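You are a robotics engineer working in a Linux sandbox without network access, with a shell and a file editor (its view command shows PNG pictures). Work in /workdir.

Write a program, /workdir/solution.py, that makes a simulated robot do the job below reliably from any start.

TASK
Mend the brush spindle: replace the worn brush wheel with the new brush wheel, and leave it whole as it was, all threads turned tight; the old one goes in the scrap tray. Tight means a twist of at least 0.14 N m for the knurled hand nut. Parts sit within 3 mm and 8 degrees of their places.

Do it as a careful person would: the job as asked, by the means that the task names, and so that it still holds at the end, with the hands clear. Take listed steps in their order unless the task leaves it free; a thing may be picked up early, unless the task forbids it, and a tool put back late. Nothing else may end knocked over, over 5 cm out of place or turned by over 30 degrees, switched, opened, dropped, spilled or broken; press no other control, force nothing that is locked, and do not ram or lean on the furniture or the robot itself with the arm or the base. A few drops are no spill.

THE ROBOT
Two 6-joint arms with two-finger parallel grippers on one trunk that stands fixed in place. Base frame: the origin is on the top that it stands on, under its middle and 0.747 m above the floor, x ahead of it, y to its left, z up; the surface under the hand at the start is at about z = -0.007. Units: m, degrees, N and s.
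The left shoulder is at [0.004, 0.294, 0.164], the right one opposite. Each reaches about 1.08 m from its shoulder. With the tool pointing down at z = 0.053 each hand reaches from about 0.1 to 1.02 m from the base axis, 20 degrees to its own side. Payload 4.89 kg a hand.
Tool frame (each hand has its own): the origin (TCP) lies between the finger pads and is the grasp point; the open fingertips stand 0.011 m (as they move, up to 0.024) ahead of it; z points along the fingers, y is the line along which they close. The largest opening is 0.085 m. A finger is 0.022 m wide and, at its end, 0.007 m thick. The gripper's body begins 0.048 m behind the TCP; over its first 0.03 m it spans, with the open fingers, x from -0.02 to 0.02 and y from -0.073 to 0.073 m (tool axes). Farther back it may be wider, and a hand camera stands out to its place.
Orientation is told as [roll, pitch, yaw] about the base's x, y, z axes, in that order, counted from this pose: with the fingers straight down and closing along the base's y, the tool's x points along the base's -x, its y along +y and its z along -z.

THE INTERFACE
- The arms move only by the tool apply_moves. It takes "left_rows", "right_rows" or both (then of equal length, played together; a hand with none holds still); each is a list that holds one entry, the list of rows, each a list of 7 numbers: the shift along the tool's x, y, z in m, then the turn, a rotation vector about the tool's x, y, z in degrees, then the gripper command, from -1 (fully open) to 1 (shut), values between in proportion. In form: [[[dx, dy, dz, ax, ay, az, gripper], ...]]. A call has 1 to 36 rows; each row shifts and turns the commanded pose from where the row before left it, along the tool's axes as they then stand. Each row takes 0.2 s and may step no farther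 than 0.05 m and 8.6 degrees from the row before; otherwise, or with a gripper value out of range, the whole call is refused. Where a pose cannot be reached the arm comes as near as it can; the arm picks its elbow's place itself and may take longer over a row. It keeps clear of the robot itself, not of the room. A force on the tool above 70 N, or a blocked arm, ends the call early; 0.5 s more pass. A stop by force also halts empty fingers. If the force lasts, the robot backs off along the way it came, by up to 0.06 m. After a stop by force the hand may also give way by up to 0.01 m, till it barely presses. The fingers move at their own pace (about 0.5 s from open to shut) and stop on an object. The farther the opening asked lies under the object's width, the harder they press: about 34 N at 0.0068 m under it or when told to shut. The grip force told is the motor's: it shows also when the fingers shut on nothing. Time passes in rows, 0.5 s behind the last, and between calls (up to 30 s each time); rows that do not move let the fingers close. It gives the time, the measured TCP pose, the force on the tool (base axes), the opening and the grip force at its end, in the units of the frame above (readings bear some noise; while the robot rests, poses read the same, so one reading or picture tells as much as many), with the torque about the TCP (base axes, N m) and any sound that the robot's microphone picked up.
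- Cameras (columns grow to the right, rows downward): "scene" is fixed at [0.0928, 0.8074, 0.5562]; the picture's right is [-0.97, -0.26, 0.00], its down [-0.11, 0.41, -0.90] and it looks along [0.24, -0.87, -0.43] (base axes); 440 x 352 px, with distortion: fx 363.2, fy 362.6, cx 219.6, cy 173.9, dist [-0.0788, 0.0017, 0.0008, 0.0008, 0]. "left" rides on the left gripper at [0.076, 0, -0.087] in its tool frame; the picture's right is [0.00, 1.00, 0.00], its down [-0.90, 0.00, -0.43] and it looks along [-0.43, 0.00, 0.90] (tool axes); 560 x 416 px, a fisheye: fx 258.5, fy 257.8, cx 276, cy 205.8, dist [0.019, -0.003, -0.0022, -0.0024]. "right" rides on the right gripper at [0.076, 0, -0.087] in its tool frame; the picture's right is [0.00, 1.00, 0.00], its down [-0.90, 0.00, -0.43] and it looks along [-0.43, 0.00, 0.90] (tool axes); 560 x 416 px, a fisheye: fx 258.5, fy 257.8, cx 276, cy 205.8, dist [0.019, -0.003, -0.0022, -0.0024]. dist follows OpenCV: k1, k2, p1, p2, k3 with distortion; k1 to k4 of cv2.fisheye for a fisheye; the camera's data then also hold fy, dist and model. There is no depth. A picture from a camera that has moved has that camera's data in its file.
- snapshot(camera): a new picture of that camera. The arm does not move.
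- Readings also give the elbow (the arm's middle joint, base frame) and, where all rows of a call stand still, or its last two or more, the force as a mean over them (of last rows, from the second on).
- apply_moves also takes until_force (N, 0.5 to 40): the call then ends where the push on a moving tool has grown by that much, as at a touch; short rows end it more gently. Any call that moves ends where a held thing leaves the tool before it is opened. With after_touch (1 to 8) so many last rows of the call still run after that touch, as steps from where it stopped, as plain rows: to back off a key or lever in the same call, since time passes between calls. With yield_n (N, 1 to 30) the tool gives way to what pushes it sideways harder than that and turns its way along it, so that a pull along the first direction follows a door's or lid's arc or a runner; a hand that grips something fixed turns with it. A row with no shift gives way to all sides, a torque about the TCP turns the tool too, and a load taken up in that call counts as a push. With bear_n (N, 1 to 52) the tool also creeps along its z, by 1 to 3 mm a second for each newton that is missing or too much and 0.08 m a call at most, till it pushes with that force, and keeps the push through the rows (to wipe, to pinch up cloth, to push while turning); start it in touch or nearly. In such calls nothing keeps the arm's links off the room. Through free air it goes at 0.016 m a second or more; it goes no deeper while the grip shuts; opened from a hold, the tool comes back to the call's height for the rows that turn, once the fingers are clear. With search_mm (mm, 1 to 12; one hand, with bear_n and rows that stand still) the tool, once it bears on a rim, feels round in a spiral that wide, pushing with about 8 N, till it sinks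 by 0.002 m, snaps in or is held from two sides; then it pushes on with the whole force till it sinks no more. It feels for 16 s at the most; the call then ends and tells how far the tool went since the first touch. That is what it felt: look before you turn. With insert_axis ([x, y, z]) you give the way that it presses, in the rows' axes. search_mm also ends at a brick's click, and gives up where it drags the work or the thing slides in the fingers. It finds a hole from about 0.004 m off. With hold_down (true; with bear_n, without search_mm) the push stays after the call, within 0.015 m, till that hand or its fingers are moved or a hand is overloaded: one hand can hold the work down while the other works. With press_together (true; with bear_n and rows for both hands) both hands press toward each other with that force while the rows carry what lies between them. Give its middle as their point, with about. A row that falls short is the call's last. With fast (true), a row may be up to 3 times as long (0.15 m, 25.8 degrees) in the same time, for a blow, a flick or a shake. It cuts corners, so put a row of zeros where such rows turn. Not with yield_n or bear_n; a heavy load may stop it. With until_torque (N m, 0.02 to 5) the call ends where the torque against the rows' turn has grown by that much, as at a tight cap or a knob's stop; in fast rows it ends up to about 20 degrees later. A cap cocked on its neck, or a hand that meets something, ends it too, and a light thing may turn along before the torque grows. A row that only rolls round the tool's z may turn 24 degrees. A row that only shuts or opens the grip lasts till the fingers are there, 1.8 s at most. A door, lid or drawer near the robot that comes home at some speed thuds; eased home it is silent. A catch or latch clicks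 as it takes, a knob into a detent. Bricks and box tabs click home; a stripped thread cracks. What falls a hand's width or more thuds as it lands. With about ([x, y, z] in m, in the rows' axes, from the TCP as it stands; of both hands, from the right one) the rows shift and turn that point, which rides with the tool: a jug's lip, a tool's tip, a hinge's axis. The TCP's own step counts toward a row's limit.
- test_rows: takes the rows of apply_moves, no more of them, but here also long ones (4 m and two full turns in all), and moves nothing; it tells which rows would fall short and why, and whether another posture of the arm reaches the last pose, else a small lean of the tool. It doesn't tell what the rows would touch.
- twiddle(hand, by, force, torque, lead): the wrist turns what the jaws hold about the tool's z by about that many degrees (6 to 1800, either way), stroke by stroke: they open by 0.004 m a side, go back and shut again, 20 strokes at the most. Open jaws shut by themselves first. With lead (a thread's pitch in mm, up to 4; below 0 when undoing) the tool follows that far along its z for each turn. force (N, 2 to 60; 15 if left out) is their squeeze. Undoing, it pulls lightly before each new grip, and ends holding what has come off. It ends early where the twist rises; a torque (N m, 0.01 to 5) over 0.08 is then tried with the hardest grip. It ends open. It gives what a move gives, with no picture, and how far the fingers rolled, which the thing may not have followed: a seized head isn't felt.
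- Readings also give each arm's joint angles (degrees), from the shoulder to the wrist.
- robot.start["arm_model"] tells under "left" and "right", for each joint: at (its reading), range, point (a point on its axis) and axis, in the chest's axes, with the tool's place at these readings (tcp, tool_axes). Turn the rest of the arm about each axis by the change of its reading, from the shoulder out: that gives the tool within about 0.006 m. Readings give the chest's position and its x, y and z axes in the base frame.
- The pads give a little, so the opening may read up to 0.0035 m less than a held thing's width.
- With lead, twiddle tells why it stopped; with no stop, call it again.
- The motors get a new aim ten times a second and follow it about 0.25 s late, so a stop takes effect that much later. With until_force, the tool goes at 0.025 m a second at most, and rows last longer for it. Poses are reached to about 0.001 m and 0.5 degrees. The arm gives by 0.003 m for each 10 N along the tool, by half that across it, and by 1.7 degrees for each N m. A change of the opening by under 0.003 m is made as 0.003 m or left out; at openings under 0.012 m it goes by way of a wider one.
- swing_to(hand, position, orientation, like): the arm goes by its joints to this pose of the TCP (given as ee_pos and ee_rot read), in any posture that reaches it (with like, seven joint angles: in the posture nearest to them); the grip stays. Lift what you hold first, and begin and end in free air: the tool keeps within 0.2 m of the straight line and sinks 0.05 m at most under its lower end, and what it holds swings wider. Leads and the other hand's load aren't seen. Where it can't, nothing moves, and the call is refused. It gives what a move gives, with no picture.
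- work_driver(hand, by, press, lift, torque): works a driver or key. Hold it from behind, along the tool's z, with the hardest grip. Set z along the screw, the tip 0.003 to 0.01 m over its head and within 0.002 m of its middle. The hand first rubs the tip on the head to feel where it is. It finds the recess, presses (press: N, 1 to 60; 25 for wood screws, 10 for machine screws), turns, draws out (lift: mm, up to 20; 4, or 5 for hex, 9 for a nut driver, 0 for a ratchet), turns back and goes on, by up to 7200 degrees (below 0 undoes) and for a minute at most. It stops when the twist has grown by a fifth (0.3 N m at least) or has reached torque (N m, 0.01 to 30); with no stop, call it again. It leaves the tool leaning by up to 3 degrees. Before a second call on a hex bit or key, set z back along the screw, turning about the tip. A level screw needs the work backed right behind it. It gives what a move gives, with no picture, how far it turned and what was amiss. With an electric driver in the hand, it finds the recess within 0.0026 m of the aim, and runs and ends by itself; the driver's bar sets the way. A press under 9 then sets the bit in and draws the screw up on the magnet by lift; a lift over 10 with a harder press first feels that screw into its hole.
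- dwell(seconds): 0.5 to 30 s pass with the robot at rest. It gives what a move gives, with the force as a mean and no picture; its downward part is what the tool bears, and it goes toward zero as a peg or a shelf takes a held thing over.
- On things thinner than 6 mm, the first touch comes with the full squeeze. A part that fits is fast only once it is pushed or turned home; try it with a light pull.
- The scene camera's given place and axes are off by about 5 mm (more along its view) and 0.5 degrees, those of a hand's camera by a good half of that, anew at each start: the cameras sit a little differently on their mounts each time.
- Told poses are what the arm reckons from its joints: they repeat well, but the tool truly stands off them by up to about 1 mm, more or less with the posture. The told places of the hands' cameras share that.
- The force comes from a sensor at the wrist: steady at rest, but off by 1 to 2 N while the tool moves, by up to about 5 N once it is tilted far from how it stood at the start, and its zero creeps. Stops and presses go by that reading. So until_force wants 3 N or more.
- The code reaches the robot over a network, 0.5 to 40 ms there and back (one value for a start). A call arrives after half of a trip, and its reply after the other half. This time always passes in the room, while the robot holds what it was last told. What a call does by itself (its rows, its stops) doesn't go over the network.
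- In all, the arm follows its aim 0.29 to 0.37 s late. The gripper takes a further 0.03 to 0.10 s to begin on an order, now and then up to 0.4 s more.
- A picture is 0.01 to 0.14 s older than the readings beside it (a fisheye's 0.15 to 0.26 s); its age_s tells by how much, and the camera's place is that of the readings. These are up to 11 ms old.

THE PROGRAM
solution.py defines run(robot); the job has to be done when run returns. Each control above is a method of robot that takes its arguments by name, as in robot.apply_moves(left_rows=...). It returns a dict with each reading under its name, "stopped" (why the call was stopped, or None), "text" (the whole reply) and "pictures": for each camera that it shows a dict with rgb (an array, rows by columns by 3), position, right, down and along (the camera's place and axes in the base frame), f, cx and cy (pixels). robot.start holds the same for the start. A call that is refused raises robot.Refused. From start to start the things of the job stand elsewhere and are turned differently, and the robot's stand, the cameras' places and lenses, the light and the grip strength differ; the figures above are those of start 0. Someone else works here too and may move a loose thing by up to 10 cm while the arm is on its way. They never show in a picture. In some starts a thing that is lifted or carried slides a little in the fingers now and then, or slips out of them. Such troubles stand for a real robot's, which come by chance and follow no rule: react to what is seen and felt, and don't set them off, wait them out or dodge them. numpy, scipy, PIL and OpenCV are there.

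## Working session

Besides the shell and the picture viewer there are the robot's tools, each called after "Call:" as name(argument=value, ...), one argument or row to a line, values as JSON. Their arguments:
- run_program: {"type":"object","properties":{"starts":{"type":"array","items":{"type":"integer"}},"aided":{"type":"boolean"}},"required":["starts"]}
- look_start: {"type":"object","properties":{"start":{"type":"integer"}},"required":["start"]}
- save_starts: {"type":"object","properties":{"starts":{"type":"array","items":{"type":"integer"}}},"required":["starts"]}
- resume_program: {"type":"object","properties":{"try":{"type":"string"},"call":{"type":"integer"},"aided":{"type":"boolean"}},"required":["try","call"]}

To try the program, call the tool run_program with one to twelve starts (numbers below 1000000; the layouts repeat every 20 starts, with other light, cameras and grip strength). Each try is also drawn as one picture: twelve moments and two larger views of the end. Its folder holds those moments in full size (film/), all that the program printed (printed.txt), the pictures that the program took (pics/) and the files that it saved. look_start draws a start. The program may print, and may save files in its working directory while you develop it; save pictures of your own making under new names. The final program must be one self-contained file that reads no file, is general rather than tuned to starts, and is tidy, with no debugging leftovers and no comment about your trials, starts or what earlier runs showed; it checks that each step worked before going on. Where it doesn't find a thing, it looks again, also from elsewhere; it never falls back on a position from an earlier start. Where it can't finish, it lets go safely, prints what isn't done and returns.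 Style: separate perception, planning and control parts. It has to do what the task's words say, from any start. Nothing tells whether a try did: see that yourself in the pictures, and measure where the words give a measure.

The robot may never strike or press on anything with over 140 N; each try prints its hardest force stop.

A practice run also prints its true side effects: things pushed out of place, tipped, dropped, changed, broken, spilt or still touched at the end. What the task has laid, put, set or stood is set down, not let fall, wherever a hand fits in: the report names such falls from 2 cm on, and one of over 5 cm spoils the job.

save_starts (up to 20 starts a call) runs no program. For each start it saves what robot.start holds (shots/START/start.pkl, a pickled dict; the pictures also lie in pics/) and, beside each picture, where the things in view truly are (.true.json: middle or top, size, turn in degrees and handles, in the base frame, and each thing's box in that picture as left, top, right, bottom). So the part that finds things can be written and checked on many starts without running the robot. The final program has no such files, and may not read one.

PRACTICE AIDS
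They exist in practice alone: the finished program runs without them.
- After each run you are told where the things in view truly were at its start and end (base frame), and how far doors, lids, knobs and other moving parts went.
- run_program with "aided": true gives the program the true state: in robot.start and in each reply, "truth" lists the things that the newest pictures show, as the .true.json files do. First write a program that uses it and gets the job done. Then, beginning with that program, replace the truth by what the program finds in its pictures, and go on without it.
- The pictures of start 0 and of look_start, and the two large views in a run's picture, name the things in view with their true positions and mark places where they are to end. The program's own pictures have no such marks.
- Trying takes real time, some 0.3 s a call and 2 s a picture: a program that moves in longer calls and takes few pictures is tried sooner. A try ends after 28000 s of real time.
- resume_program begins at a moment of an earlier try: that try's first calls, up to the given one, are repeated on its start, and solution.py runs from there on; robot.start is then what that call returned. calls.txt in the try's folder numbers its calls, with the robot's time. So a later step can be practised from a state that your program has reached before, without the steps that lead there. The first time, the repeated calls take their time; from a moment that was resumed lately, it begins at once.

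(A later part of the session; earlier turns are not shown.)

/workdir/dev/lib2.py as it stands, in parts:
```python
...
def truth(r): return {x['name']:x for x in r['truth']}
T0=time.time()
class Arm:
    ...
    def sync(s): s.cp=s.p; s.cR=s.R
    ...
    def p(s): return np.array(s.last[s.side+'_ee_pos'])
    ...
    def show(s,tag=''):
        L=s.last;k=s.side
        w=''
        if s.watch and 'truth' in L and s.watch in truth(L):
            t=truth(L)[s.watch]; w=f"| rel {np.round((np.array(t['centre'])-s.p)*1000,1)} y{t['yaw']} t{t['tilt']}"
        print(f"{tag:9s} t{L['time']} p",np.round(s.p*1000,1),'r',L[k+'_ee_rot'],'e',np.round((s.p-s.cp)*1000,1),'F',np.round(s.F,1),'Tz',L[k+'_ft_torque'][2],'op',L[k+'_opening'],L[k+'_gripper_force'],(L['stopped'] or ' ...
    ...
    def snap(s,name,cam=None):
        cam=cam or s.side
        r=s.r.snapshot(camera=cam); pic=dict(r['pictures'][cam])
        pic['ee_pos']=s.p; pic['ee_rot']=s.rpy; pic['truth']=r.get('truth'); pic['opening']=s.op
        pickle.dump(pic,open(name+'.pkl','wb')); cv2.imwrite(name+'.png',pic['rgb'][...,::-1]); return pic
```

```bash
cd /workdir; python3 -c "
import pickle,numpy as np
from scipy.spatial.transform import Rotation as Rot
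np.set_printoptions(precision=1,suppress=True)
for i in range(0,20,2):
    d=pickle.load(open(f'shots/{i}/start.pkl','rb')); p=d['pictures']['left']
    R=Rot.from_euler('xyz',d['left_ee_rot'],degrees=True).as_matrix()@np.diag([-1,1,-1])
    print(i,R.T@(p['position']-d['left_ee_pos'])*1000,R.T@p['along']*1000,p['f'],p['cx'],p['cy'],p['rgb'].shape,d['arm_model']['left']['point'][0],d['chest position'],d['left_joint angles'])
import cv2
ims=[pickle.load(open(f'shots/{i}/start.pkl','rb'))['pictures']['left']['rgb'] for i in (1,3,5,6,10,11,13,16,17,18,19,15)]
cv2.imwrite('v/b.png',np.vstack([np.hstack(ims[r*3:r*3+3]) for r in range(4)])[...,::-1])
"
```

```text
0 [ 76.6  -0.5 -85.9] [-429.4   -0.6  903.1] 258.5 276.0 205.8 (416, 560, 3) [0.06, 0.42, 0.0] [0.0001, -0.0002, 0.1638] [24.1, 2.1, 0.0, 80.0, 82.1, 90.0, 24.1]
2 [ 76.6  -0.7 -85.7] [-430.6   -0.5  902.5] 258.5 276.0 205.8 (416, 560, 3) [0.06, 0.42, 0.0] [-0.0, 0.0001, 0.164] [-3.9, -11.9, 0.0, 90.6, 78.7, 90.0, -3.9]
4 [ 76.4  -0.7 -85.6] [-431.1    0.6  902.3] 258.5 276.0 205.8 (416, 560, 3) [0.06, 0.42, 0.0] [-0.0, 0.0001, 0.164] [21.8, -0.3, 0.0, 80.5, 80.3, 90.0, 21.8]
6 [ 76.6  -0.6 -86. ] [-427.6    0.5  903.9] 258.5 276.0 205.8 (416, 560, 3) [0.06, 0.42, 0.0] [0.0001, 0.0001, 0.1639] [-12.5, -16.8, 0.0, 87.0, 70.3, 90.0, -12.5]
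8 [ 76.6  -0.6 -85.7] [-431.7    1.1  902. ] 258.5 276.0 205.8 (416, 560, 3) [0.06, 0.42, 0.0] [0.0001, -0.0, 0.164] [-5.7, -12.8, 0.0, 88.7, 75.9, 89.9, -5.6]
10 [ 76.4  -1.  -86. ] [-428.5    1.2  903.5] 258.5 276.0 205.8 (416, 560, 3) [0.06, 0.42, 0.0] [0.0, 0.0002, 0.1638] [-4.2, -12.5, 0.0, 94.3, 81.8, 90.0, -4.5]
12 [ 76.7  -1.2 -85.8] [-431.1   -0.4  902.3] 258.5 276.0 205.8 (416, 560, 3) [0.06, 0.42, 0.0] [-0.0001, -0.0001, 0.164] [-11.6, -16.8, 0.0, 89.2, 72.5, 90.0, -11.5]
14 [ 76.7  -1.1 -85.7] [-430.5   -0.5  902.6] 258.5 276.0 205.8 (416, 560, 3) [0.06, 0.42, 0.0] [0.0001, -0.0, 0.1639] [-3.0, -11.5, 0.0, 92.9, 81.4, 89.8, -2.9]
16 [ 76.8  -0.8 -85.7] [-429.    -1.4  903.3] 258.5 276.0 205.8 (416, 560, 3) [0.06, 0.42, 0.0] [-0.0001, -0.0002, 0.1641] [-10.7, 1.8, 0.0, 82.4, 84.2, 90.0, -10.7]
18 [ 76.5  -0.8 -85.8] [-430.3    0.2  902.7] 258.5 276.0 205.8 (416, 560, 3) [0.06, 0.42, 0.0] [-0.0001, -0.0, 0.1639] [-27.9, 2.0, 0.0, 86.9, 88.8, 90.0, -27.9]
```

View /workdir/v/b.png

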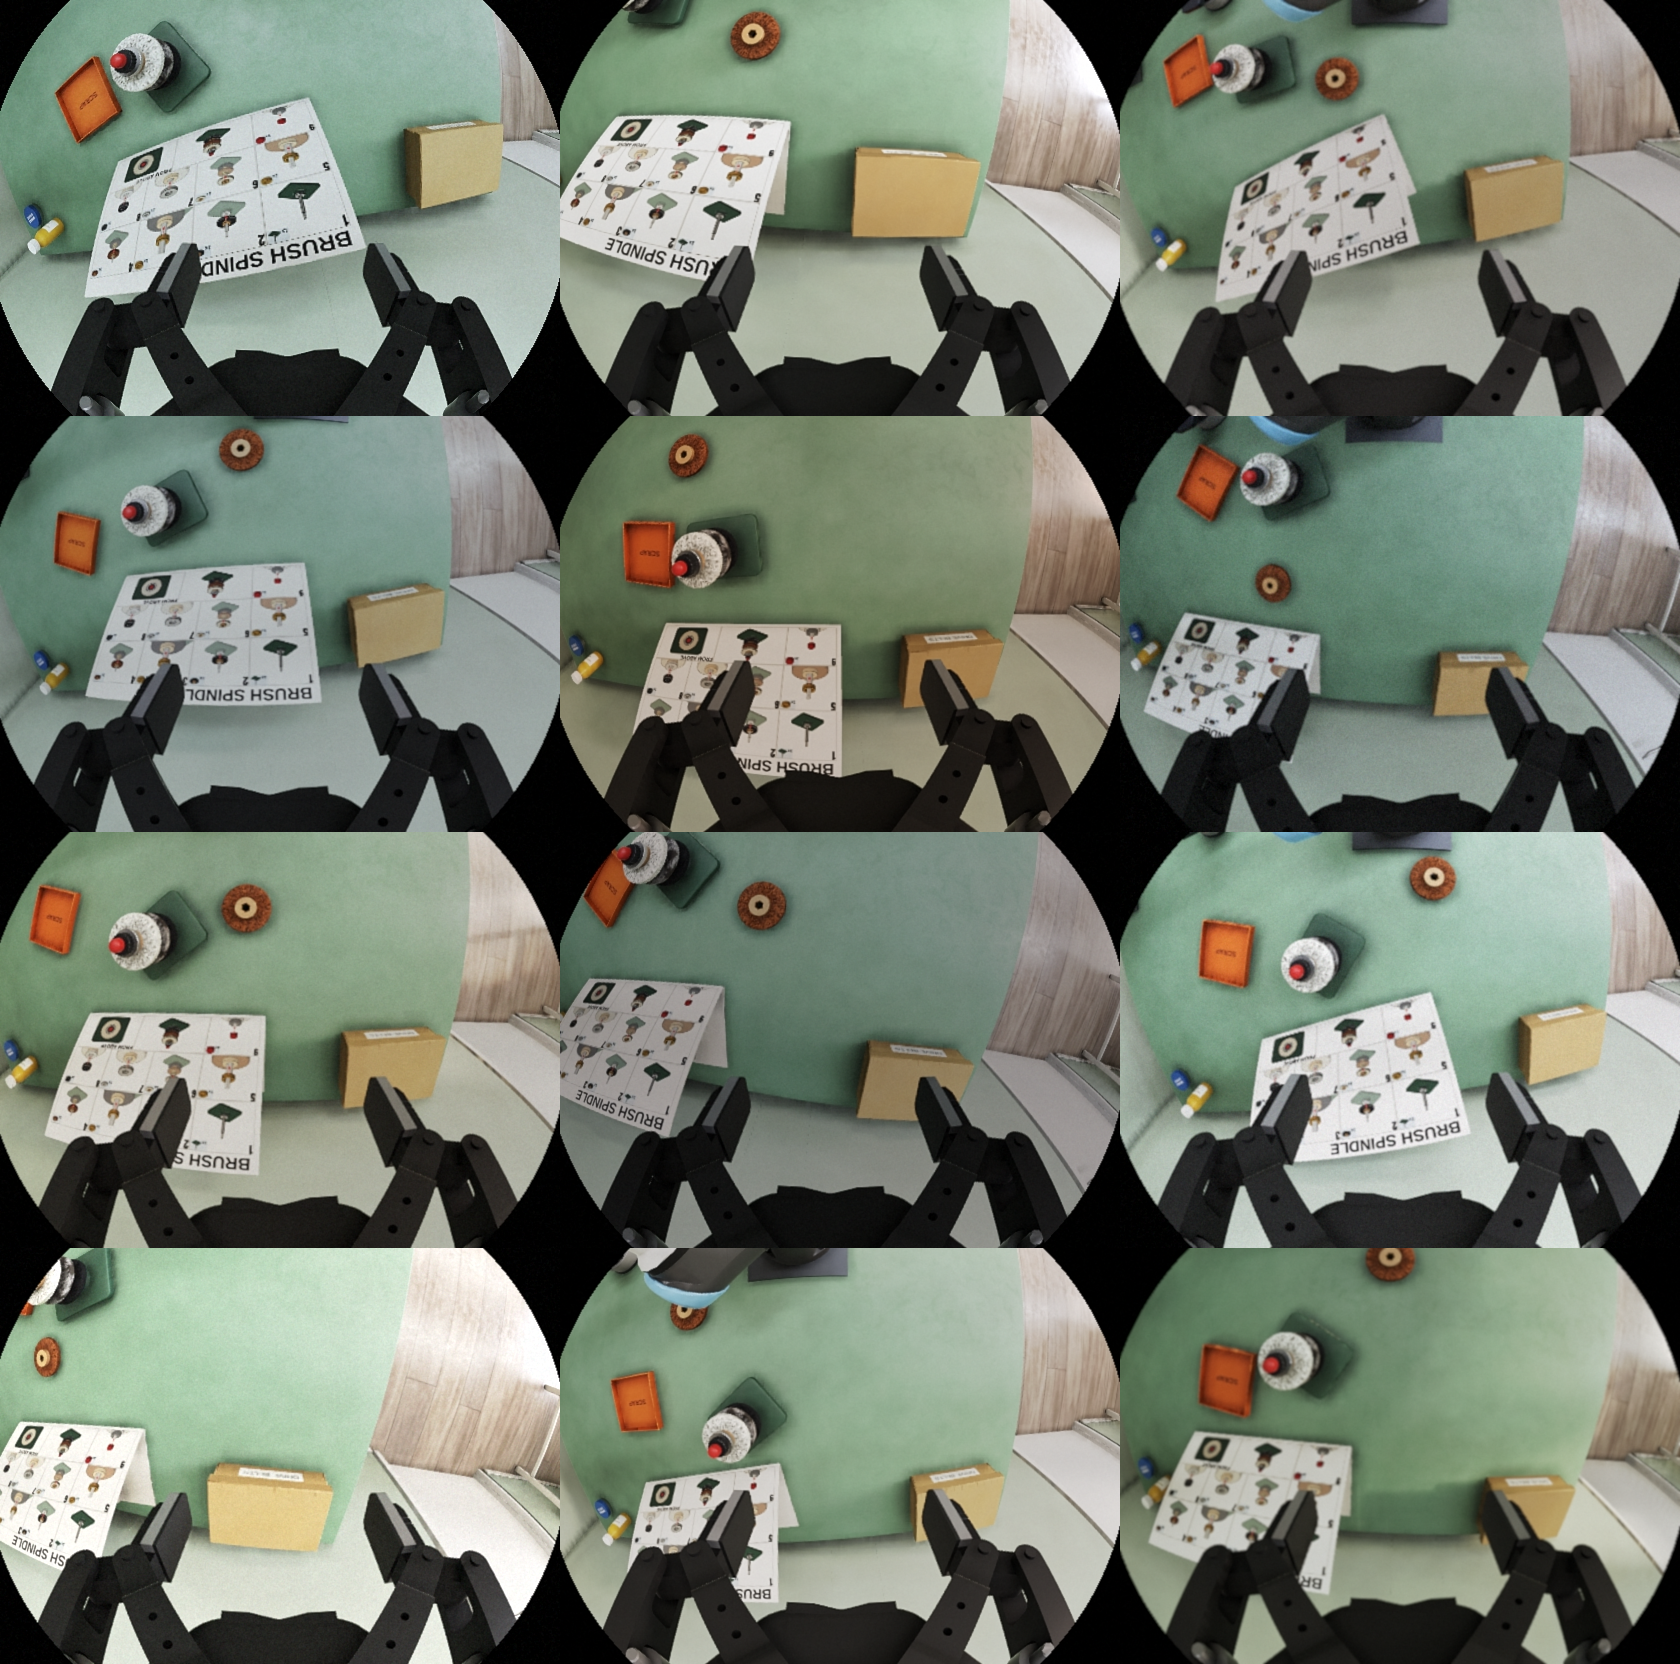

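```bash
cd /workdir; cat > dev/e8.py <<'EOF'
def run(robot):
    L=Arm(robot,'left'); Rr=Arm(robot,'right'); V=[0,0,0]
    Rr.go(([0.30,-0.22,0.66],[0,0,0]),tag='park'); print(Rr.last['right_joint angles'])
    T=truth(robot.start)
    def go(*a,**k): L.sync(); L.go(*a,hold=2,**k)
    for i,p in enumerate(([0.36,0.36,0.44],[0.33,0.18,0.44],[0.30,0.02,0.40])):
        go((p,V)); T.update(truth(L.snap(f'sv{i}')))
    S=np.array(T['end cap']['centre'])+[0,0,0.008]
    for i,(o,rpy) in enumerate((([0,0,0.11],V),([0,0,0.03],[0,0,-90]),([0,0,0.03],V),([0,0,0.03],[0,0,90]),([0.04,0.06,0.03],V),([0.076,0,0.03],V),([0.04,-0.06,0.03],V),([0.01,0,0.03],[0,30,0]),([-0.03,0,0.03],[0,-20,0]))):
        go((S+o,rpy)); L.snap(f'cal{i}')
    L.show('end'); print(time.time()-T0)
EOF
cat dev/lib2.py dev/e8.py > solution.py
```

```text
(no output)
```

Call:
run_program(
  starts=[0,1,3,5,10,11,16,17,18,19],
  aided=true,
)

```text
start 0: the program ran to its end; ended at 32 s after 25 calls; force stops 0; side effects: none; picture: runs/009_start0/film.png
truly, at the start (base frame, m): spindle stand middle [0.351, -0.022, 0.08], turned -117.0 degrees; black brush wheel middle [0.351, -0.022, 0.049], turned -117.0 degrees; new brush wheel middle [0.365, 0.243, 0.005], turned -32.0 degrees; buffing wheel middle [0.351, -0.022, 0.121], turned -117.0 degrees; clamp flange middle [0.351, -0.022, 0.138], turned -117.0 degrees; knurled hand nut middle [0.351, -0.022, 0.15], turned -117.0 degrees; end cap middle [0.351, -0.022, 0.168], turned -117.0 degrees; worn brush wheel middle [0.351, -0.022, 0.085], turned -117.0 degrees; scrap tray inside top [0.218, -0.216, -0.003], turned -108.0 degrees; bearing oil bottle cap middle [0.612, -0.609, 0.112], turned -100.0 degrees; leaflet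 middle [0.559, -0.055, 0.125], turned -105.0 degrees; bearing oil bottle middle [0.612, -0.609, 0.056], turned -100.0 degrees
truly, at the end (base frame, m): spindle stand middle [0.351, -0.022, 0.08], turned -117.0 degrees; black brush wheel middle [0.351, -0.022, 0.049], turned -117.0 degrees; new brush wheel middle [0.365, 0.243, 0.005], turned -32.0 degrees; buffing wheel middle [0.351, -0.022, 0.121], turned -117.0 degrees; clamp flange middle [0.351, -0.022, 0.138], turned -117.0 degrees; knurled hand nut middle [0.351, -0.022, 0.15], turned -117.0 degrees; end cap middle [0.351, -0.022, 0.168], turned -117.0 degrees; worn brush wheel middle [0.351, -0.022, 0.085], turned -117.0 degrees; scrap tray inside top [0.218, -0.216, -0.003], turned -108.0 degrees; leaflet middle [0.559, -0.055, 0.125], turned -105.0 degrees; scrap tray middle [0.218, -0.216, 0.004], turned -108.0 degrees
park      t2.9 p [ 299.1 -220.6  659.8] r [-0.1, -0.1, 0.0] e [-0.9 -0.6 -0.2] F [ 0.8  0.3 -0.5] Tz -0.03 op 0.0851 0.1   
[14.4, -7.0, 0.0, 43.3, 36.5, 90.1, 14.4]
end       t32.5 p [320.7 -21.8 206.2] r [0.0, -19.9, -0.1] e [-0.3  0.2  0.2] F [ 0.1 -1.4  1. ] Tz 0.09 op 0.0851 0.2   
20.568620443344116

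start 1: the program ran to its end; ended at 31 s after 25 calls; force stops 0; side effects: none; picture: runs/009_start1/film.png
truly, at the start (base frame, m): spindle stand middle [0.43, 0.059, 0.085], turned -142.0 degrees; black brush wheel middle [0.43, 0.059, 0.053], turned -142.0 degrees; new brush wheel middle [0.227, 0.304, 0.01], turned -107.0 degrees; buffing wheel middle [0.43, 0.059, 0.125], turned -142.0 degrees; clamp flange middle [0.43, 0.059, 0.142], turned -142.0 degrees; knurled hand nut middle [0.43, 0.059, 0.155], turned -142.0 degrees; end cap middle [0.43, 0.059, 0.173], turned -142.0 degrees; worn brush wheel middle [0.43, 0.059, 0.089], turned -142.0 degrees; scrap tray inside top [0.469, -0.144, 0.001], turned -67.0 degrees; leaflet middle [0.65, 0.148, 0.13], turned -74.0 degrees
truly, at the end (base frame, m): spindle stand middle [0.43, 0.059, 0.085], turned -142.0 degrees; black brush wheel middle [0.43, 0.059, 0.053], turned -142.0 degrees; new brush wheel middle [0.227, 0.304, 0.01], turned -107.0 degrees; buffing wheel middle [0.43, 0.059, 0.125], turned -142.0 degrees; clamp flange middle [0.43, 0.059, 0.142], turned -142.0 degrees; knurled hand nut middle [0.43, 0.059, 0.155], turned -142.0 degrees; end cap middle [0.43, 0.059, 0.173], turned -142.0 degrees; worn brush wheel middle [0.43, 0.059, 0.089], turned -142.0 degrees; scrap tray inside top [0.469, -0.144, 0.001], turned -67.0 degrees; leaflet middle [0.65, 0.148, 0.13], turned -74.0 degrees; scrap tray middle [0.469, -0.144, 0.008], turned -67.0 degrees
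park      t2.1 p [ 299.4 -220.5  659.5] r [0.1, -0.3, 0.0] e [-0.6 -0.5 -0.5] F [-0.2  0.2  0.2] Tz -0.02 op 0.0851 0.0   
[14.3, -7.2, 0.0, 43.7, 36.8, 90.0, 14.3]
end       t31.4 p [400.6  59.  211.3] r [-0.1, -20.1, 0.0] e [ 0.6 -0.   0.3] F [ 0.7 -0.5  0.2] Tz 0.04 op 0.0851 0.0   
19.827728748321533

start 3: the program ran to its end; ended at 31 s after 25 calls; force stops 0; side effects: none; picture: runs/009_start3/film.png
truly, at the start (base frame, m): spindle stand middle [0.254, 0.073, 0.082], turned -109.0 degrees; black brush wheel middle [0.254, 0.073, 0.051], turned -109.0 degrees; new brush wheel middle [0.386, 0.28, 0.007], turned -131.0 degrees; buffing wheel middle [0.254, 0.073, 0.122], turned -109.0 degrees; clamp flange middle [0.254, 0.073, 0.139], turned -109.0 degrees; knurled hand nut middle [0.254, 0.073, 0.152], turned -109.0 degrees; end cap middle [0.254, 0.073, 0.17], turned -109.0 degrees; worn brush wheel middle [0.254, 0.073, 0.087], turned -109.0 degrees; scrap tray inside top [0.153, -0.15, -0.002], turned -80.0 degrees; spares box lid middle [0.674, 0.56, 0.061], turned -91.0 degrees; spares box middle [0.674, 0.56, 0.032], turned -91.0 degrees; leaflet middle [0.616, 0.117, 0.127], turned -98.0 degrees
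truly, at the end (base frame, m): spindle stand middle [0.254, 0.073, 0.082], turned -109.0 degrees; black brush wheel middle [0.254, 0.073, 0.051], turned -109.0 degrees; new brush wheel middle [0.386, 0.28, 0.007], turned -131.0 degrees; buffing wheel middle [0.254, 0.073, 0.122], turned -109.0 degrees; clamp flange middle [0.254, 0.073, 0.139], turned -109.0 degrees; knurled hand nut middle [0.254, 0.073, 0.152], turned -109.0 degrees; end cap middle [0.254, 0.073, 0.17], turned -109.0 degrees; worn brush wheel middle [0.254, 0.073, 0.087], turned -109.0 degrees; scrap tray inside top [0.153, -0.15, -0.002], turned -80.0 degrees; scrap tray middle [0.153, -0.15, 0.005], turned -80.0 degrees; leaflet middle [0.616, 0.117, 0.127], turned -98.0 degrees
park      t2.3 p [ 300.1 -219.9  660. ] r [0.1, -0.2, 0.0] e [0.1 0.1 0. ] F [-0.4  0.3 -0.5] Tz 0.01 op 0.0853 0.1   
[14.4, -6.8, 0.0, 43.1, 36.5, 89.9, 14.4]
end       t30.5 p [223.8  73.1 208.3] r [0.2, -20.2, 0.0] e [-0.2  0.1  0.3] F [ 1.2 -0.3  0.8] Tz 0.01 op 0.0853 0.1   
19.17515730857849

start 5: the program ran to its end; ended at 31 s after 25 calls; force stops 0; side effects: none; picture: runs/009_start5/film.png
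truly, at the start (base frame, m): spindle stand middle [0.235, 0.122, 0.081], turned -81.0 degrees; black brush wheel middle [0.235, 0.122, 0.05], turned -81.0 degrees; new brush wheel middle [0.275, 0.291, 0.006], turned -82.0 degrees; buffing wheel middle [0.235, 0.122, 0.122], turned -81.0 degrees; clamp flange middle [0.235, 0.122, 0.139], turned -81.0 degrees; knurled hand nut middle [0.235, 0.122, 0.151], turned -81.0 degrees; end cap middle [0.235, 0.122, 0.169], turned -81.0 degrees; worn brush wheel middle [0.235, 0.122, 0.086], turned -81.0 degrees; scrap tray inside top [0.19, -0.107, -0.002], turned -78.0 degrees; leaflet middle [0.521, 0.227, 0.126], turned -68.0 degrees; scrap tray middle [0.19, -0.107, 0.005], turned -78.0 degrees
truly, at the end (base frame, m): spindle stand middle [0.235, 0.122, 0.081], turned -81.0 degrees; black brush wheel middle [0.235, 0.122, 0.05], turned -81.0 degrees; new brush wheel middle [0.275, 0.291, 0.006], turned -82.0 degrees; buffing wheel middle [0.235, 0.122, 0.122], turned -81.0 degrees; clamp flange middle [0.235, 0.122, 0.139], turned -81.0 degrees; knurled hand nut middle [0.235, 0.122, 0.151], turned -81.0 degrees; end cap middle [0.235, 0.122, 0.169], turned -81.0 degrees; worn brush wheel middle [0.235, 0.122, 0.086], turned -81.0 degrees; scrap tray inside top [0.19, -0.107, -0.002], turned -78.0 degrees; scrap tray middle [0.19, -0.107, 0.005], turned -78.0 degrees; leaflet middle [0.521, 0.227, 0.126], turned -68.0 degrees
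park      t2.7 p [ 299.  -219.3  660. ] r [0.2, -0.1, 0.0] e [-1.   0.7 -0. ] F [-0.1 -0.1  0.1] Tz -0.03 op 0.0853 0.0   
[14.5, -6.9, 0.0, 43.2, 36.5, 89.9, 14.5]
end       t30.9 p [204.5 121.9 207.7] r [-0.1, -19.7, 0.0] e [-0.5 -0.1  0.7] F [0.9 0.1 1.2] Tz 0.03 op 0.0853 0.1   
19.616585731506348

start 10: the program ran to its end; ended at 31 s after 25 calls; force stops 0; side effects: none; picture: runs/009_start10/film.png
truly, at the start (base frame, m): spindle stand middle [0.452, 0.096, 0.081], turned -88.0 degrees; black brush wheel middle [0.452, 0.096, 0.05], turned -88.0 degrees; new brush wheel middle [0.253, 0.027, 0.006], turned 96.0 degrees; buffing wheel middle [0.452, 0.096, 0.122], turned -88.0 degrees; clamp flange middle [0.452, 0.096, 0.139], turned -88.0 degrees; knurled hand nut middle [0.452, 0.096, 0.151], turned -88.0 degrees; end cap middle [0.452, 0.096, 0.169], turned -88.0 degrees; worn brush wheel middle [0.452, 0.096, 0.086], turned -88.0 degrees; scrap tray inside top [0.443, -0.1, -0.003], turned -101.0 degrees; scrap tray middle [0.443, -0.1, 0.004], turned -101.0 degrees; leaflet middle [0.716, 0.114, 0.126], turned -91.0 degrees
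truly, at the end (base frame, m): spindle stand middle [0.452, 0.096, 0.081], turned -88.0 degrees; black brush wheel middle [0.452, 0.096, 0.05], turned -88.0 degrees; new brush wheel middle [0.253, 0.027, 0.006], turned 96.0 degrees; buffing wheel middle [0.452, 0.096, 0.122], turned -88.0 degrees; clamp flange middle [0.452, 0.096, 0.139], turned -88.0 degrees; knurled hand nut middle [0.452, 0.096, 0.151], turned -88.0 degrees; end cap middle [0.452, 0.096, 0.169], turned -88.0 degrees; worn brush wheel middle [0.452, 0.096, 0.086], turned -88.0 degrees; scrap tray inside top [0.443, -0.1, -0.003], turned -101.0 degrees; scrap tray middle [0.443, -0.1, 0.004], turned -101.0 degrees; leaflet middle [0.716, 0.114, 0.126], turned -91.0 degrees
park      t2.5 p [ 299.  -219.3  659.9] r [0.1, -0.2, 0.0] e [-1.   0.7 -0.1] F [-0.3  0.  -1.1] Tz -0.03 op 0.0852 0.2   
[14.6, -7.0, 0.0, 43.3, 36.6, 90.0, 14.6]
end       t31.1 p [422.2  96.5 206.2] r [0.0, -20.0, -0.3] e [ 0.2  0.5 -0.8] F [ 1.9 -1.3  2.1] Tz 0.08 op 0.0852 0.1   
18.30706787109375

start 11: the program ran to its end; ended at 32 s after 25 calls; force stops 0; side effects: none; picture: runs/009_start11/film.png
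truly, at the start (base frame, m): spindle stand middle [0.232, 0.207, 0.087], turned -73.0 degrees; black brush wheel middle [0.232, 0.207, 0.056], turned -73.0 degrees; new brush wheel middle [0.449, 0.143, 0.012], turned -115.0 degrees; buffing wheel middle [0.232, 0.207, 0.127], turned -73.0 degrees; clamp flange middle [0.232, 0.207, 0.144], turned -73.0 degrees; knurled hand nut middle [0.232, 0.207, 0.157], turned -73.0 degrees; end cap middle [0.232, 0.207, 0.175], turned -73.0 degrees; worn brush wheel middle [0.232, 0.207, 0.091], turned -73.0 degrees; scrap tray inside top [0.187, -0.012, 0.003], turned -128.0 degrees; leaflet middle [0.645, 0.017, 0.132], turned -99.0 degrees
truly, at the end (base frame, m): spindle stand middle [0.232, 0.207, 0.087], turned -73.0 degrees; black brush wheel middle [0.232, 0.207, 0.056], turned -73.0 degrees; new brush wheel middle [0.449, 0.143, 0.012], turned -115.0 degrees; buffing wheel middle [0.232, 0.207, 0.127], turned -73.0 degrees; clamp flange middle [0.232, 0.207, 0.144], turned -73.0 degrees; knurled hand nut middle [0.232, 0.207, 0.157], turned -73.0 degrees; end cap middle [0.232, 0.207, 0.175], turned -73.0 degrees; worn brush wheel middle [0.232, 0.207, 0.091], turned -73.0 degrees; scrap tray inside top [0.187, -0.012, 0.003], turned -128.0 degrees; scrap tray middle [0.187, -0.012, 0.01], turned -128.0 degrees
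park      t2.5 p [ 299.3 -220.1  659.6] r [0.4, 0.0, 0.0] e [-0.7 -0.1 -0.4] F [-0.3 -0.5  0. ] Tz -0.01 op 0.0851 0.2   
[14.1, -7.0, 0.0, 43.3, 36.4, 89.6, 14.1]
end       t31.5 p [201.6 207.  214.1] r [-0.1, -19.9, 0.1] e [-0.4  0.   1.1] F [ 1.4 -0.3 -0.1] Tz 0.05 op 0.0851 0.1   
19.44941520690918

start 16: the program ran to its end; ended at 31 s after 25 calls; force stops 0; side effects: none; picture: runs/009_start16/film.png
truly, at the start (base frame, m): spindle stand middle [0.355, 0.084, 0.084], turned -139.0 degrees; black brush wheel middle [0.355, 0.084, 0.053], turned -139.0 degrees; new brush wheel middle [0.463, 0.252, 0.009], turned 138.0 degrees; buffing wheel middle [0.355, 0.084, 0.125], turned -139.0 degrees; clamp flange middle [0.355, 0.084, 0.142], turned -139.0 degrees; knurled hand nut middle [0.355, 0.084, 0.154], turned -139.0 degrees; end cap middle [0.355, 0.084, 0.172], turned -139.0 degrees; worn brush wheel middle [0.355, 0.084, 0.089], turned -139.0 degrees; scrap tray inside top [0.344, -0.127, 0.001], turned -137.0 degrees; leaflet middle [0.679, -0.06, 0.129], turned -98.0 degrees; scrap tray middle [0.344, -0.127, 0.008], turned -137.0 degrees; spares box lid middle [0.816, 0.546, 0.063], turned -97.0 degrees
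truly, at the end (base frame, m): spindle stand middle [0.355, 0.084, 0.084], turned -139.0 degrees; black brush wheel middle [0.355, 0.084, 0.053], turned -139.0 degrees; new brush wheel middle [0.463, 0.252, 0.009], turned 138.0 degrees; buffing wheel middle [0.355, 0.084, 0.125], turned -139.0 degrees; clamp flange middle [0.355, 0.084, 0.142], turned -139.0 degrees; knurled hand nut middle [0.355, 0.084, 0.154], turned -139.0 degrees; end cap middle [0.355, 0.084, 0.172], turned -139.0 degrees; worn brush wheel middle [0.355, 0.084, 0.089], turned -139.0 degrees; scrap tray inside top [0.344, -0.127, 0.001], turned -137.0 degrees; scrap tray middle [0.344, -0.127, 0.008], turned -137.0 degrees; leaflet middle [0.679, -0.06, 0.129], turned -98.0 degrees
park      t2.5 p [ 299.8 -219.6  660.3] r [0.1, -0.2, 0.0] e [-0.2  0.4  0.3] F [ 0.3 -0.1  0.2] Tz 0.01 op 0.0852 0.0   
[14.4, -6.9, 0.0, 43.2, 36.5, 89.9, 14.4]
end       t31.0 p [324.5  83.8 210. ] r [-0.3, -20.3, 0.0] e [-0.5 -0.2 -0. ] F [ 1.4 -1.3  1. ] Tz 0.05 op 0.0852 0.1   
19.15077805519104

start 17: the program ran to its end; ended at 31 s after 25 calls; force stops 0; side effects: none; picture: runs/009_start17/film.png
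truly, at the start (base frame, m): spindle stand middle [0.377, 0.262, 0.079], turned -33.0 degrees; black brush wheel middle [0.377, 0.262, 0.048], turned -33.0 degrees; new brush wheel middle [0.222, 0.479, 0.004], turned 164.0 degrees; buffing wheel middle [0.377, 0.262, 0.12], turned -33.0 degrees; clamp flange middle [0.377, 0.262, 0.137], turned -33.0 degrees; knurled hand nut middle [0.377, 0.262, 0.149], turned -33.0 degrees; end cap middle [0.377, 0.262, 0.167], turned -33.0 degrees; worn brush wheel middle [0.377, 0.262, 0.084], turned -33.0 degrees; scrap tray inside top [0.344, 0.015, -0.005], turned -107.0 degrees; leaflet middle [0.607, 0.304, 0.124], turned -75.0 degrees; scrap tray middle [0.344, 0.015, 0.002], turned -107.0 degrees
truly, at the end (base frame, m): spindle stand middle [0.377, 0.262, 0.079], turned -33.0 degrees; black brush wheel middle [0.377, 0.262, 0.048], turned -33.0 degrees; new brush wheel middle [0.222, 0.479, 0.004], turned 164.0 degrees; buffing wheel middle [0.377, 0.262, 0.12], turned -33.0 degrees; clamp flange middle [0.377, 0.262, 0.137], turned -33.0 degrees; knurled hand nut middle [0.377, 0.262, 0.149], turned -33.0 degrees; end cap middle [0.377, 0.262, 0.167], turned -33.0 degrees; worn brush wheel middle [0.377, 0.262, 0.084], turned -33.0 degrees; scrap tray inside top [0.344, 0.015, -0.005], turned -107.0 degrees; leaflet middle [0.607, 0.304, 0.124], turned -75.0 degrees; scrap tray middle [0.344, 0.015, 0.002], turned -107.0 degrees
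park      t2.7 p [ 299.3 -220.2  660.4] r [0.1, -0.1, 0.1] e [-0.7 -0.2  0.4] F [-0.5  0.  -0.6] Tz -0.01 op 0.0851 0.0   
[14.4, -6.9, 0.0, 43.1, 36.4, 89.9, 14.3]
end       t31.2 p [346.5 261.9 204.2] r [0.0, -20.0, 0.0] e [-0.5 -0.1 -0.8] F [ 0.5 -0.6 -0.7] Tz 0.03 op 0.0851 0.1   
19.417742013931274

start 18: the program ran to its end; ended at 32 s after 25 calls; force stops 0; side effects: none; picture: runs/009_start18/film.png
truly, at the start (base frame, m): spindle stand middle [0.339, 0.157, 0.079], turned -83.0 degrees; black brush wheel middle [0.339, 0.157, 0.048], turned -83.0 degrees; new brush wheel middle [0.472, 0.031, 0.004], turned -172.0 degrees; buffing wheel middle [0.339, 0.157, 0.119], turned -83.0 degrees; clamp flange middle [0.339, 0.157, 0.136], turned -83.0 degrees; knurled hand nut middle [0.339, 0.157, 0.149], turned -83.0 degrees; end cap middle [0.339, 0.157, 0.167], turned -83.0 degrees; worn brush wheel middle [0.339, 0.157, 0.084], turned -83.0 degrees; scrap tray inside top [0.265, -0.061, -0.005], turned -113.0 degrees; leaflet middle [0.73, 0.055, 0.124], turned -95.0 degrees; spares box lid middle [0.81, 0.519, 0.058], turned -96.0 degrees; spares box middle [0.81, 0.519, 0.029], turned -96.0 degrees
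truly, at the end (base frame, m): spindle stand middle [0.339, 0.157, 0.079], turned -83.0 degrees; black brush wheel middle [0.339, 0.157, 0.048], turned -83.0 degrees; new brush wheel middle [0.472, 0.031, 0.004], turned -172.0 degrees; buffing wheel middle [0.339, 0.157, 0.119], turned -83.0 degrees; clamp flange middle [0.339, 0.157, 0.136], turned -83.0 degrees; knurled hand nut middle [0.339, 0.157, 0.149], turned -83.0 degrees; end cap middle [0.339, 0.157, 0.167], turned -83.0 degrees; worn brush wheel middle [0.339, 0.157, 0.084], turned -83.0 degrees; scrap tray inside top [0.265, -0.061, -0.005], turned -113.0 degrees; scrap tray middle [0.265, -0.061, 0.002], turned -113.0 degrees; leaflet middle [0.73, 0.055, 0.124], turned -95.0 degrees
park      t3.0 p [ 299.6 -220.2  659.6] r [0.2, -0.2, -0.1] e [-0.4 -0.2 -0.4] F [ 0.6  0.2 -0.5] Tz 0.0 op 0.0852 0.0   
[14.3, -7.1, 0.0, 43.5, 36.7, 89.9, 14.4]
end       t31.7 p [308.4 157.3 205.4] r [0.2, -20.1, 0.0] e [-0.6  0.3  0.4] F [0.6 0.2 0.1] Tz 0.02 op 0.0852 0.1   
20.28775715827942

start 19: the program ran to its end; ended at 31 s after 25 calls; force stops 0; side effects: none; picture: runs/009_start19/film.png
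truly, at the start (base frame, m): spindle stand middle [0.443, 0.301, 0.084], turned -52.0 degrees; black brush wheel middle [0.443, 0.301, 0.052], turned -52.0 degrees; new brush wheel middle [0.197, 0.19, 0.008], turned 151.0 degrees; buffing wheel middle [0.443, 0.301, 0.124], turned -52.0 degrees; clamp flange middle [0.443, 0.301, 0.141], turned -52.0 degrees; knurled hand nut middle [0.443, 0.301, 0.154], turned -52.0 degrees; end cap middle [0.443, 0.301, 0.172], turned -52.0 degrees; worn brush wheel middle [0.443, 0.301, 0.088], turned -52.0 degrees; scrap tray inside top [0.387, 0.001, 0.0], turned -91.0 degrees; scrap tray middle [0.387, 0.001, 0.007], turned -91.0 degrees; leaflet middle [0.681, 0.172, 0.128], turned -81.0 degrees
truly, at the end (base frame, m): spindle stand middle [0.443, 0.301, 0.084], turned -52.0 degrees; black brush wheel middle [0.443, 0.301, 0.052], turned -52.0 degrees; new brush wheel middle [0.197, 0.19, 0.008], turned 151.0 degrees; buffing wheel middle [0.443, 0.301, 0.124], turned -52.0 degrees; clamp flange middle [0.443, 0.301, 0.141], turned -52.0 degrees; knurled hand nut middle [0.443, 0.301, 0.154], turned -52.0 degrees; end cap middle [0.443, 0.301, 0.172], turned -52.0 degrees; worn brush wheel middle [0.443, 0.301, 0.088], turned -52.0 degrees; scrap tray inside top [0.387, 0.001, 0.0], turned -91.0 degrees; leaflet middle [0.681, 0.172, 0.128], turned -81.0 degrees; scrap tray middle [0.387, 0.001, 0.007], turned -91.0 degrees
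park      t2.6 p [ 299.2 -220.3  659.5] r [0.2, -0.2, 0.0] e [-0.8 -0.3 -0.5] F [ 0.1  0.1 -0.2] Tz -0.03 op 0.0851 0.0   
[14.2, -7.1, 0.0, 43.5, 36.6, 89.8, 14.2]
end       t31.4 p [413.3 300.8 209.4] r [0.3, -20.2, -0.1] e [ 0.3 -0.2 -0.6] F [ 0.6 -1.5  1. ] Tz 0.09 op 0.0851 0.2   
19.90208411216736
```

```bash
cd /workdir; ls runs
```

```text
002_start0
003_start0
004_start0
005_start0
006_start0
007_start0
008_start0
009_start0
009_start1
009_start10
009_start11
009_start16
009_start17
009_start18
009_start19
009_start3
009_start5
```

```bash
cd /workdir; python3 -c "
import cv2,numpy as np,pickle
top=np.hstack([cv2.imread(f'runs/009_start{s}/sv{i}.png') for s,i in ((3,2),(19,1),(17,0))])
rows=[top]
for s in (11,18,10):
    r=[]
    for i in range(1,9):
        d=pickle.load(open(f'runs/009_start{s}/cal{i}.pkl','rb')); c=np.array([t for t in d['truth'] if t['name']=='end cap'][0]['centre'])-d['position']
        v=np.array([c@d['right'],c@d['down'],c@d['along']]); th=np.arctan2(np.hypot(*v[:2]),v[2]); u=(v[:2]/np.hypot(*v[:2])*th*258+[276,206]).astype(int)
        r.append(cv2.resize(d['rgb'][u[1]-35:u[1]+35,u[0]-35:u[0]+35,::-1],(210,210),interpolation=cv2.INTER_CUBIC))
    rows.append(np.hstack(r))
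def c(n,x,y,r): return cv2.resize(cv2.imread(n+'.png')[y-r:y+r,x-r:x+r],(280,280),interpolation=cv2.INTER_CUBIC)
a='runs/007_start0/'
rows.append(np.hstack([c(a+'ov_'+n,277,210,55) for n in ('bras','buff','clam','knur')]+[c('runs/008_start0/ov_cap',277,210,55),c(a+'n0',277,230,55)]))
rows.append(np.hstack([c(a+'held_'+n,277,250,55) for n in ('bras','buff','clam','knur')]+[c('runs/008_start0/held_cap',277,250,55),c(a+'n3',277,255,55)]))
cv2.imwrite('v/b.png',np.vstack(rows))
"
```

```text
(no output)
```

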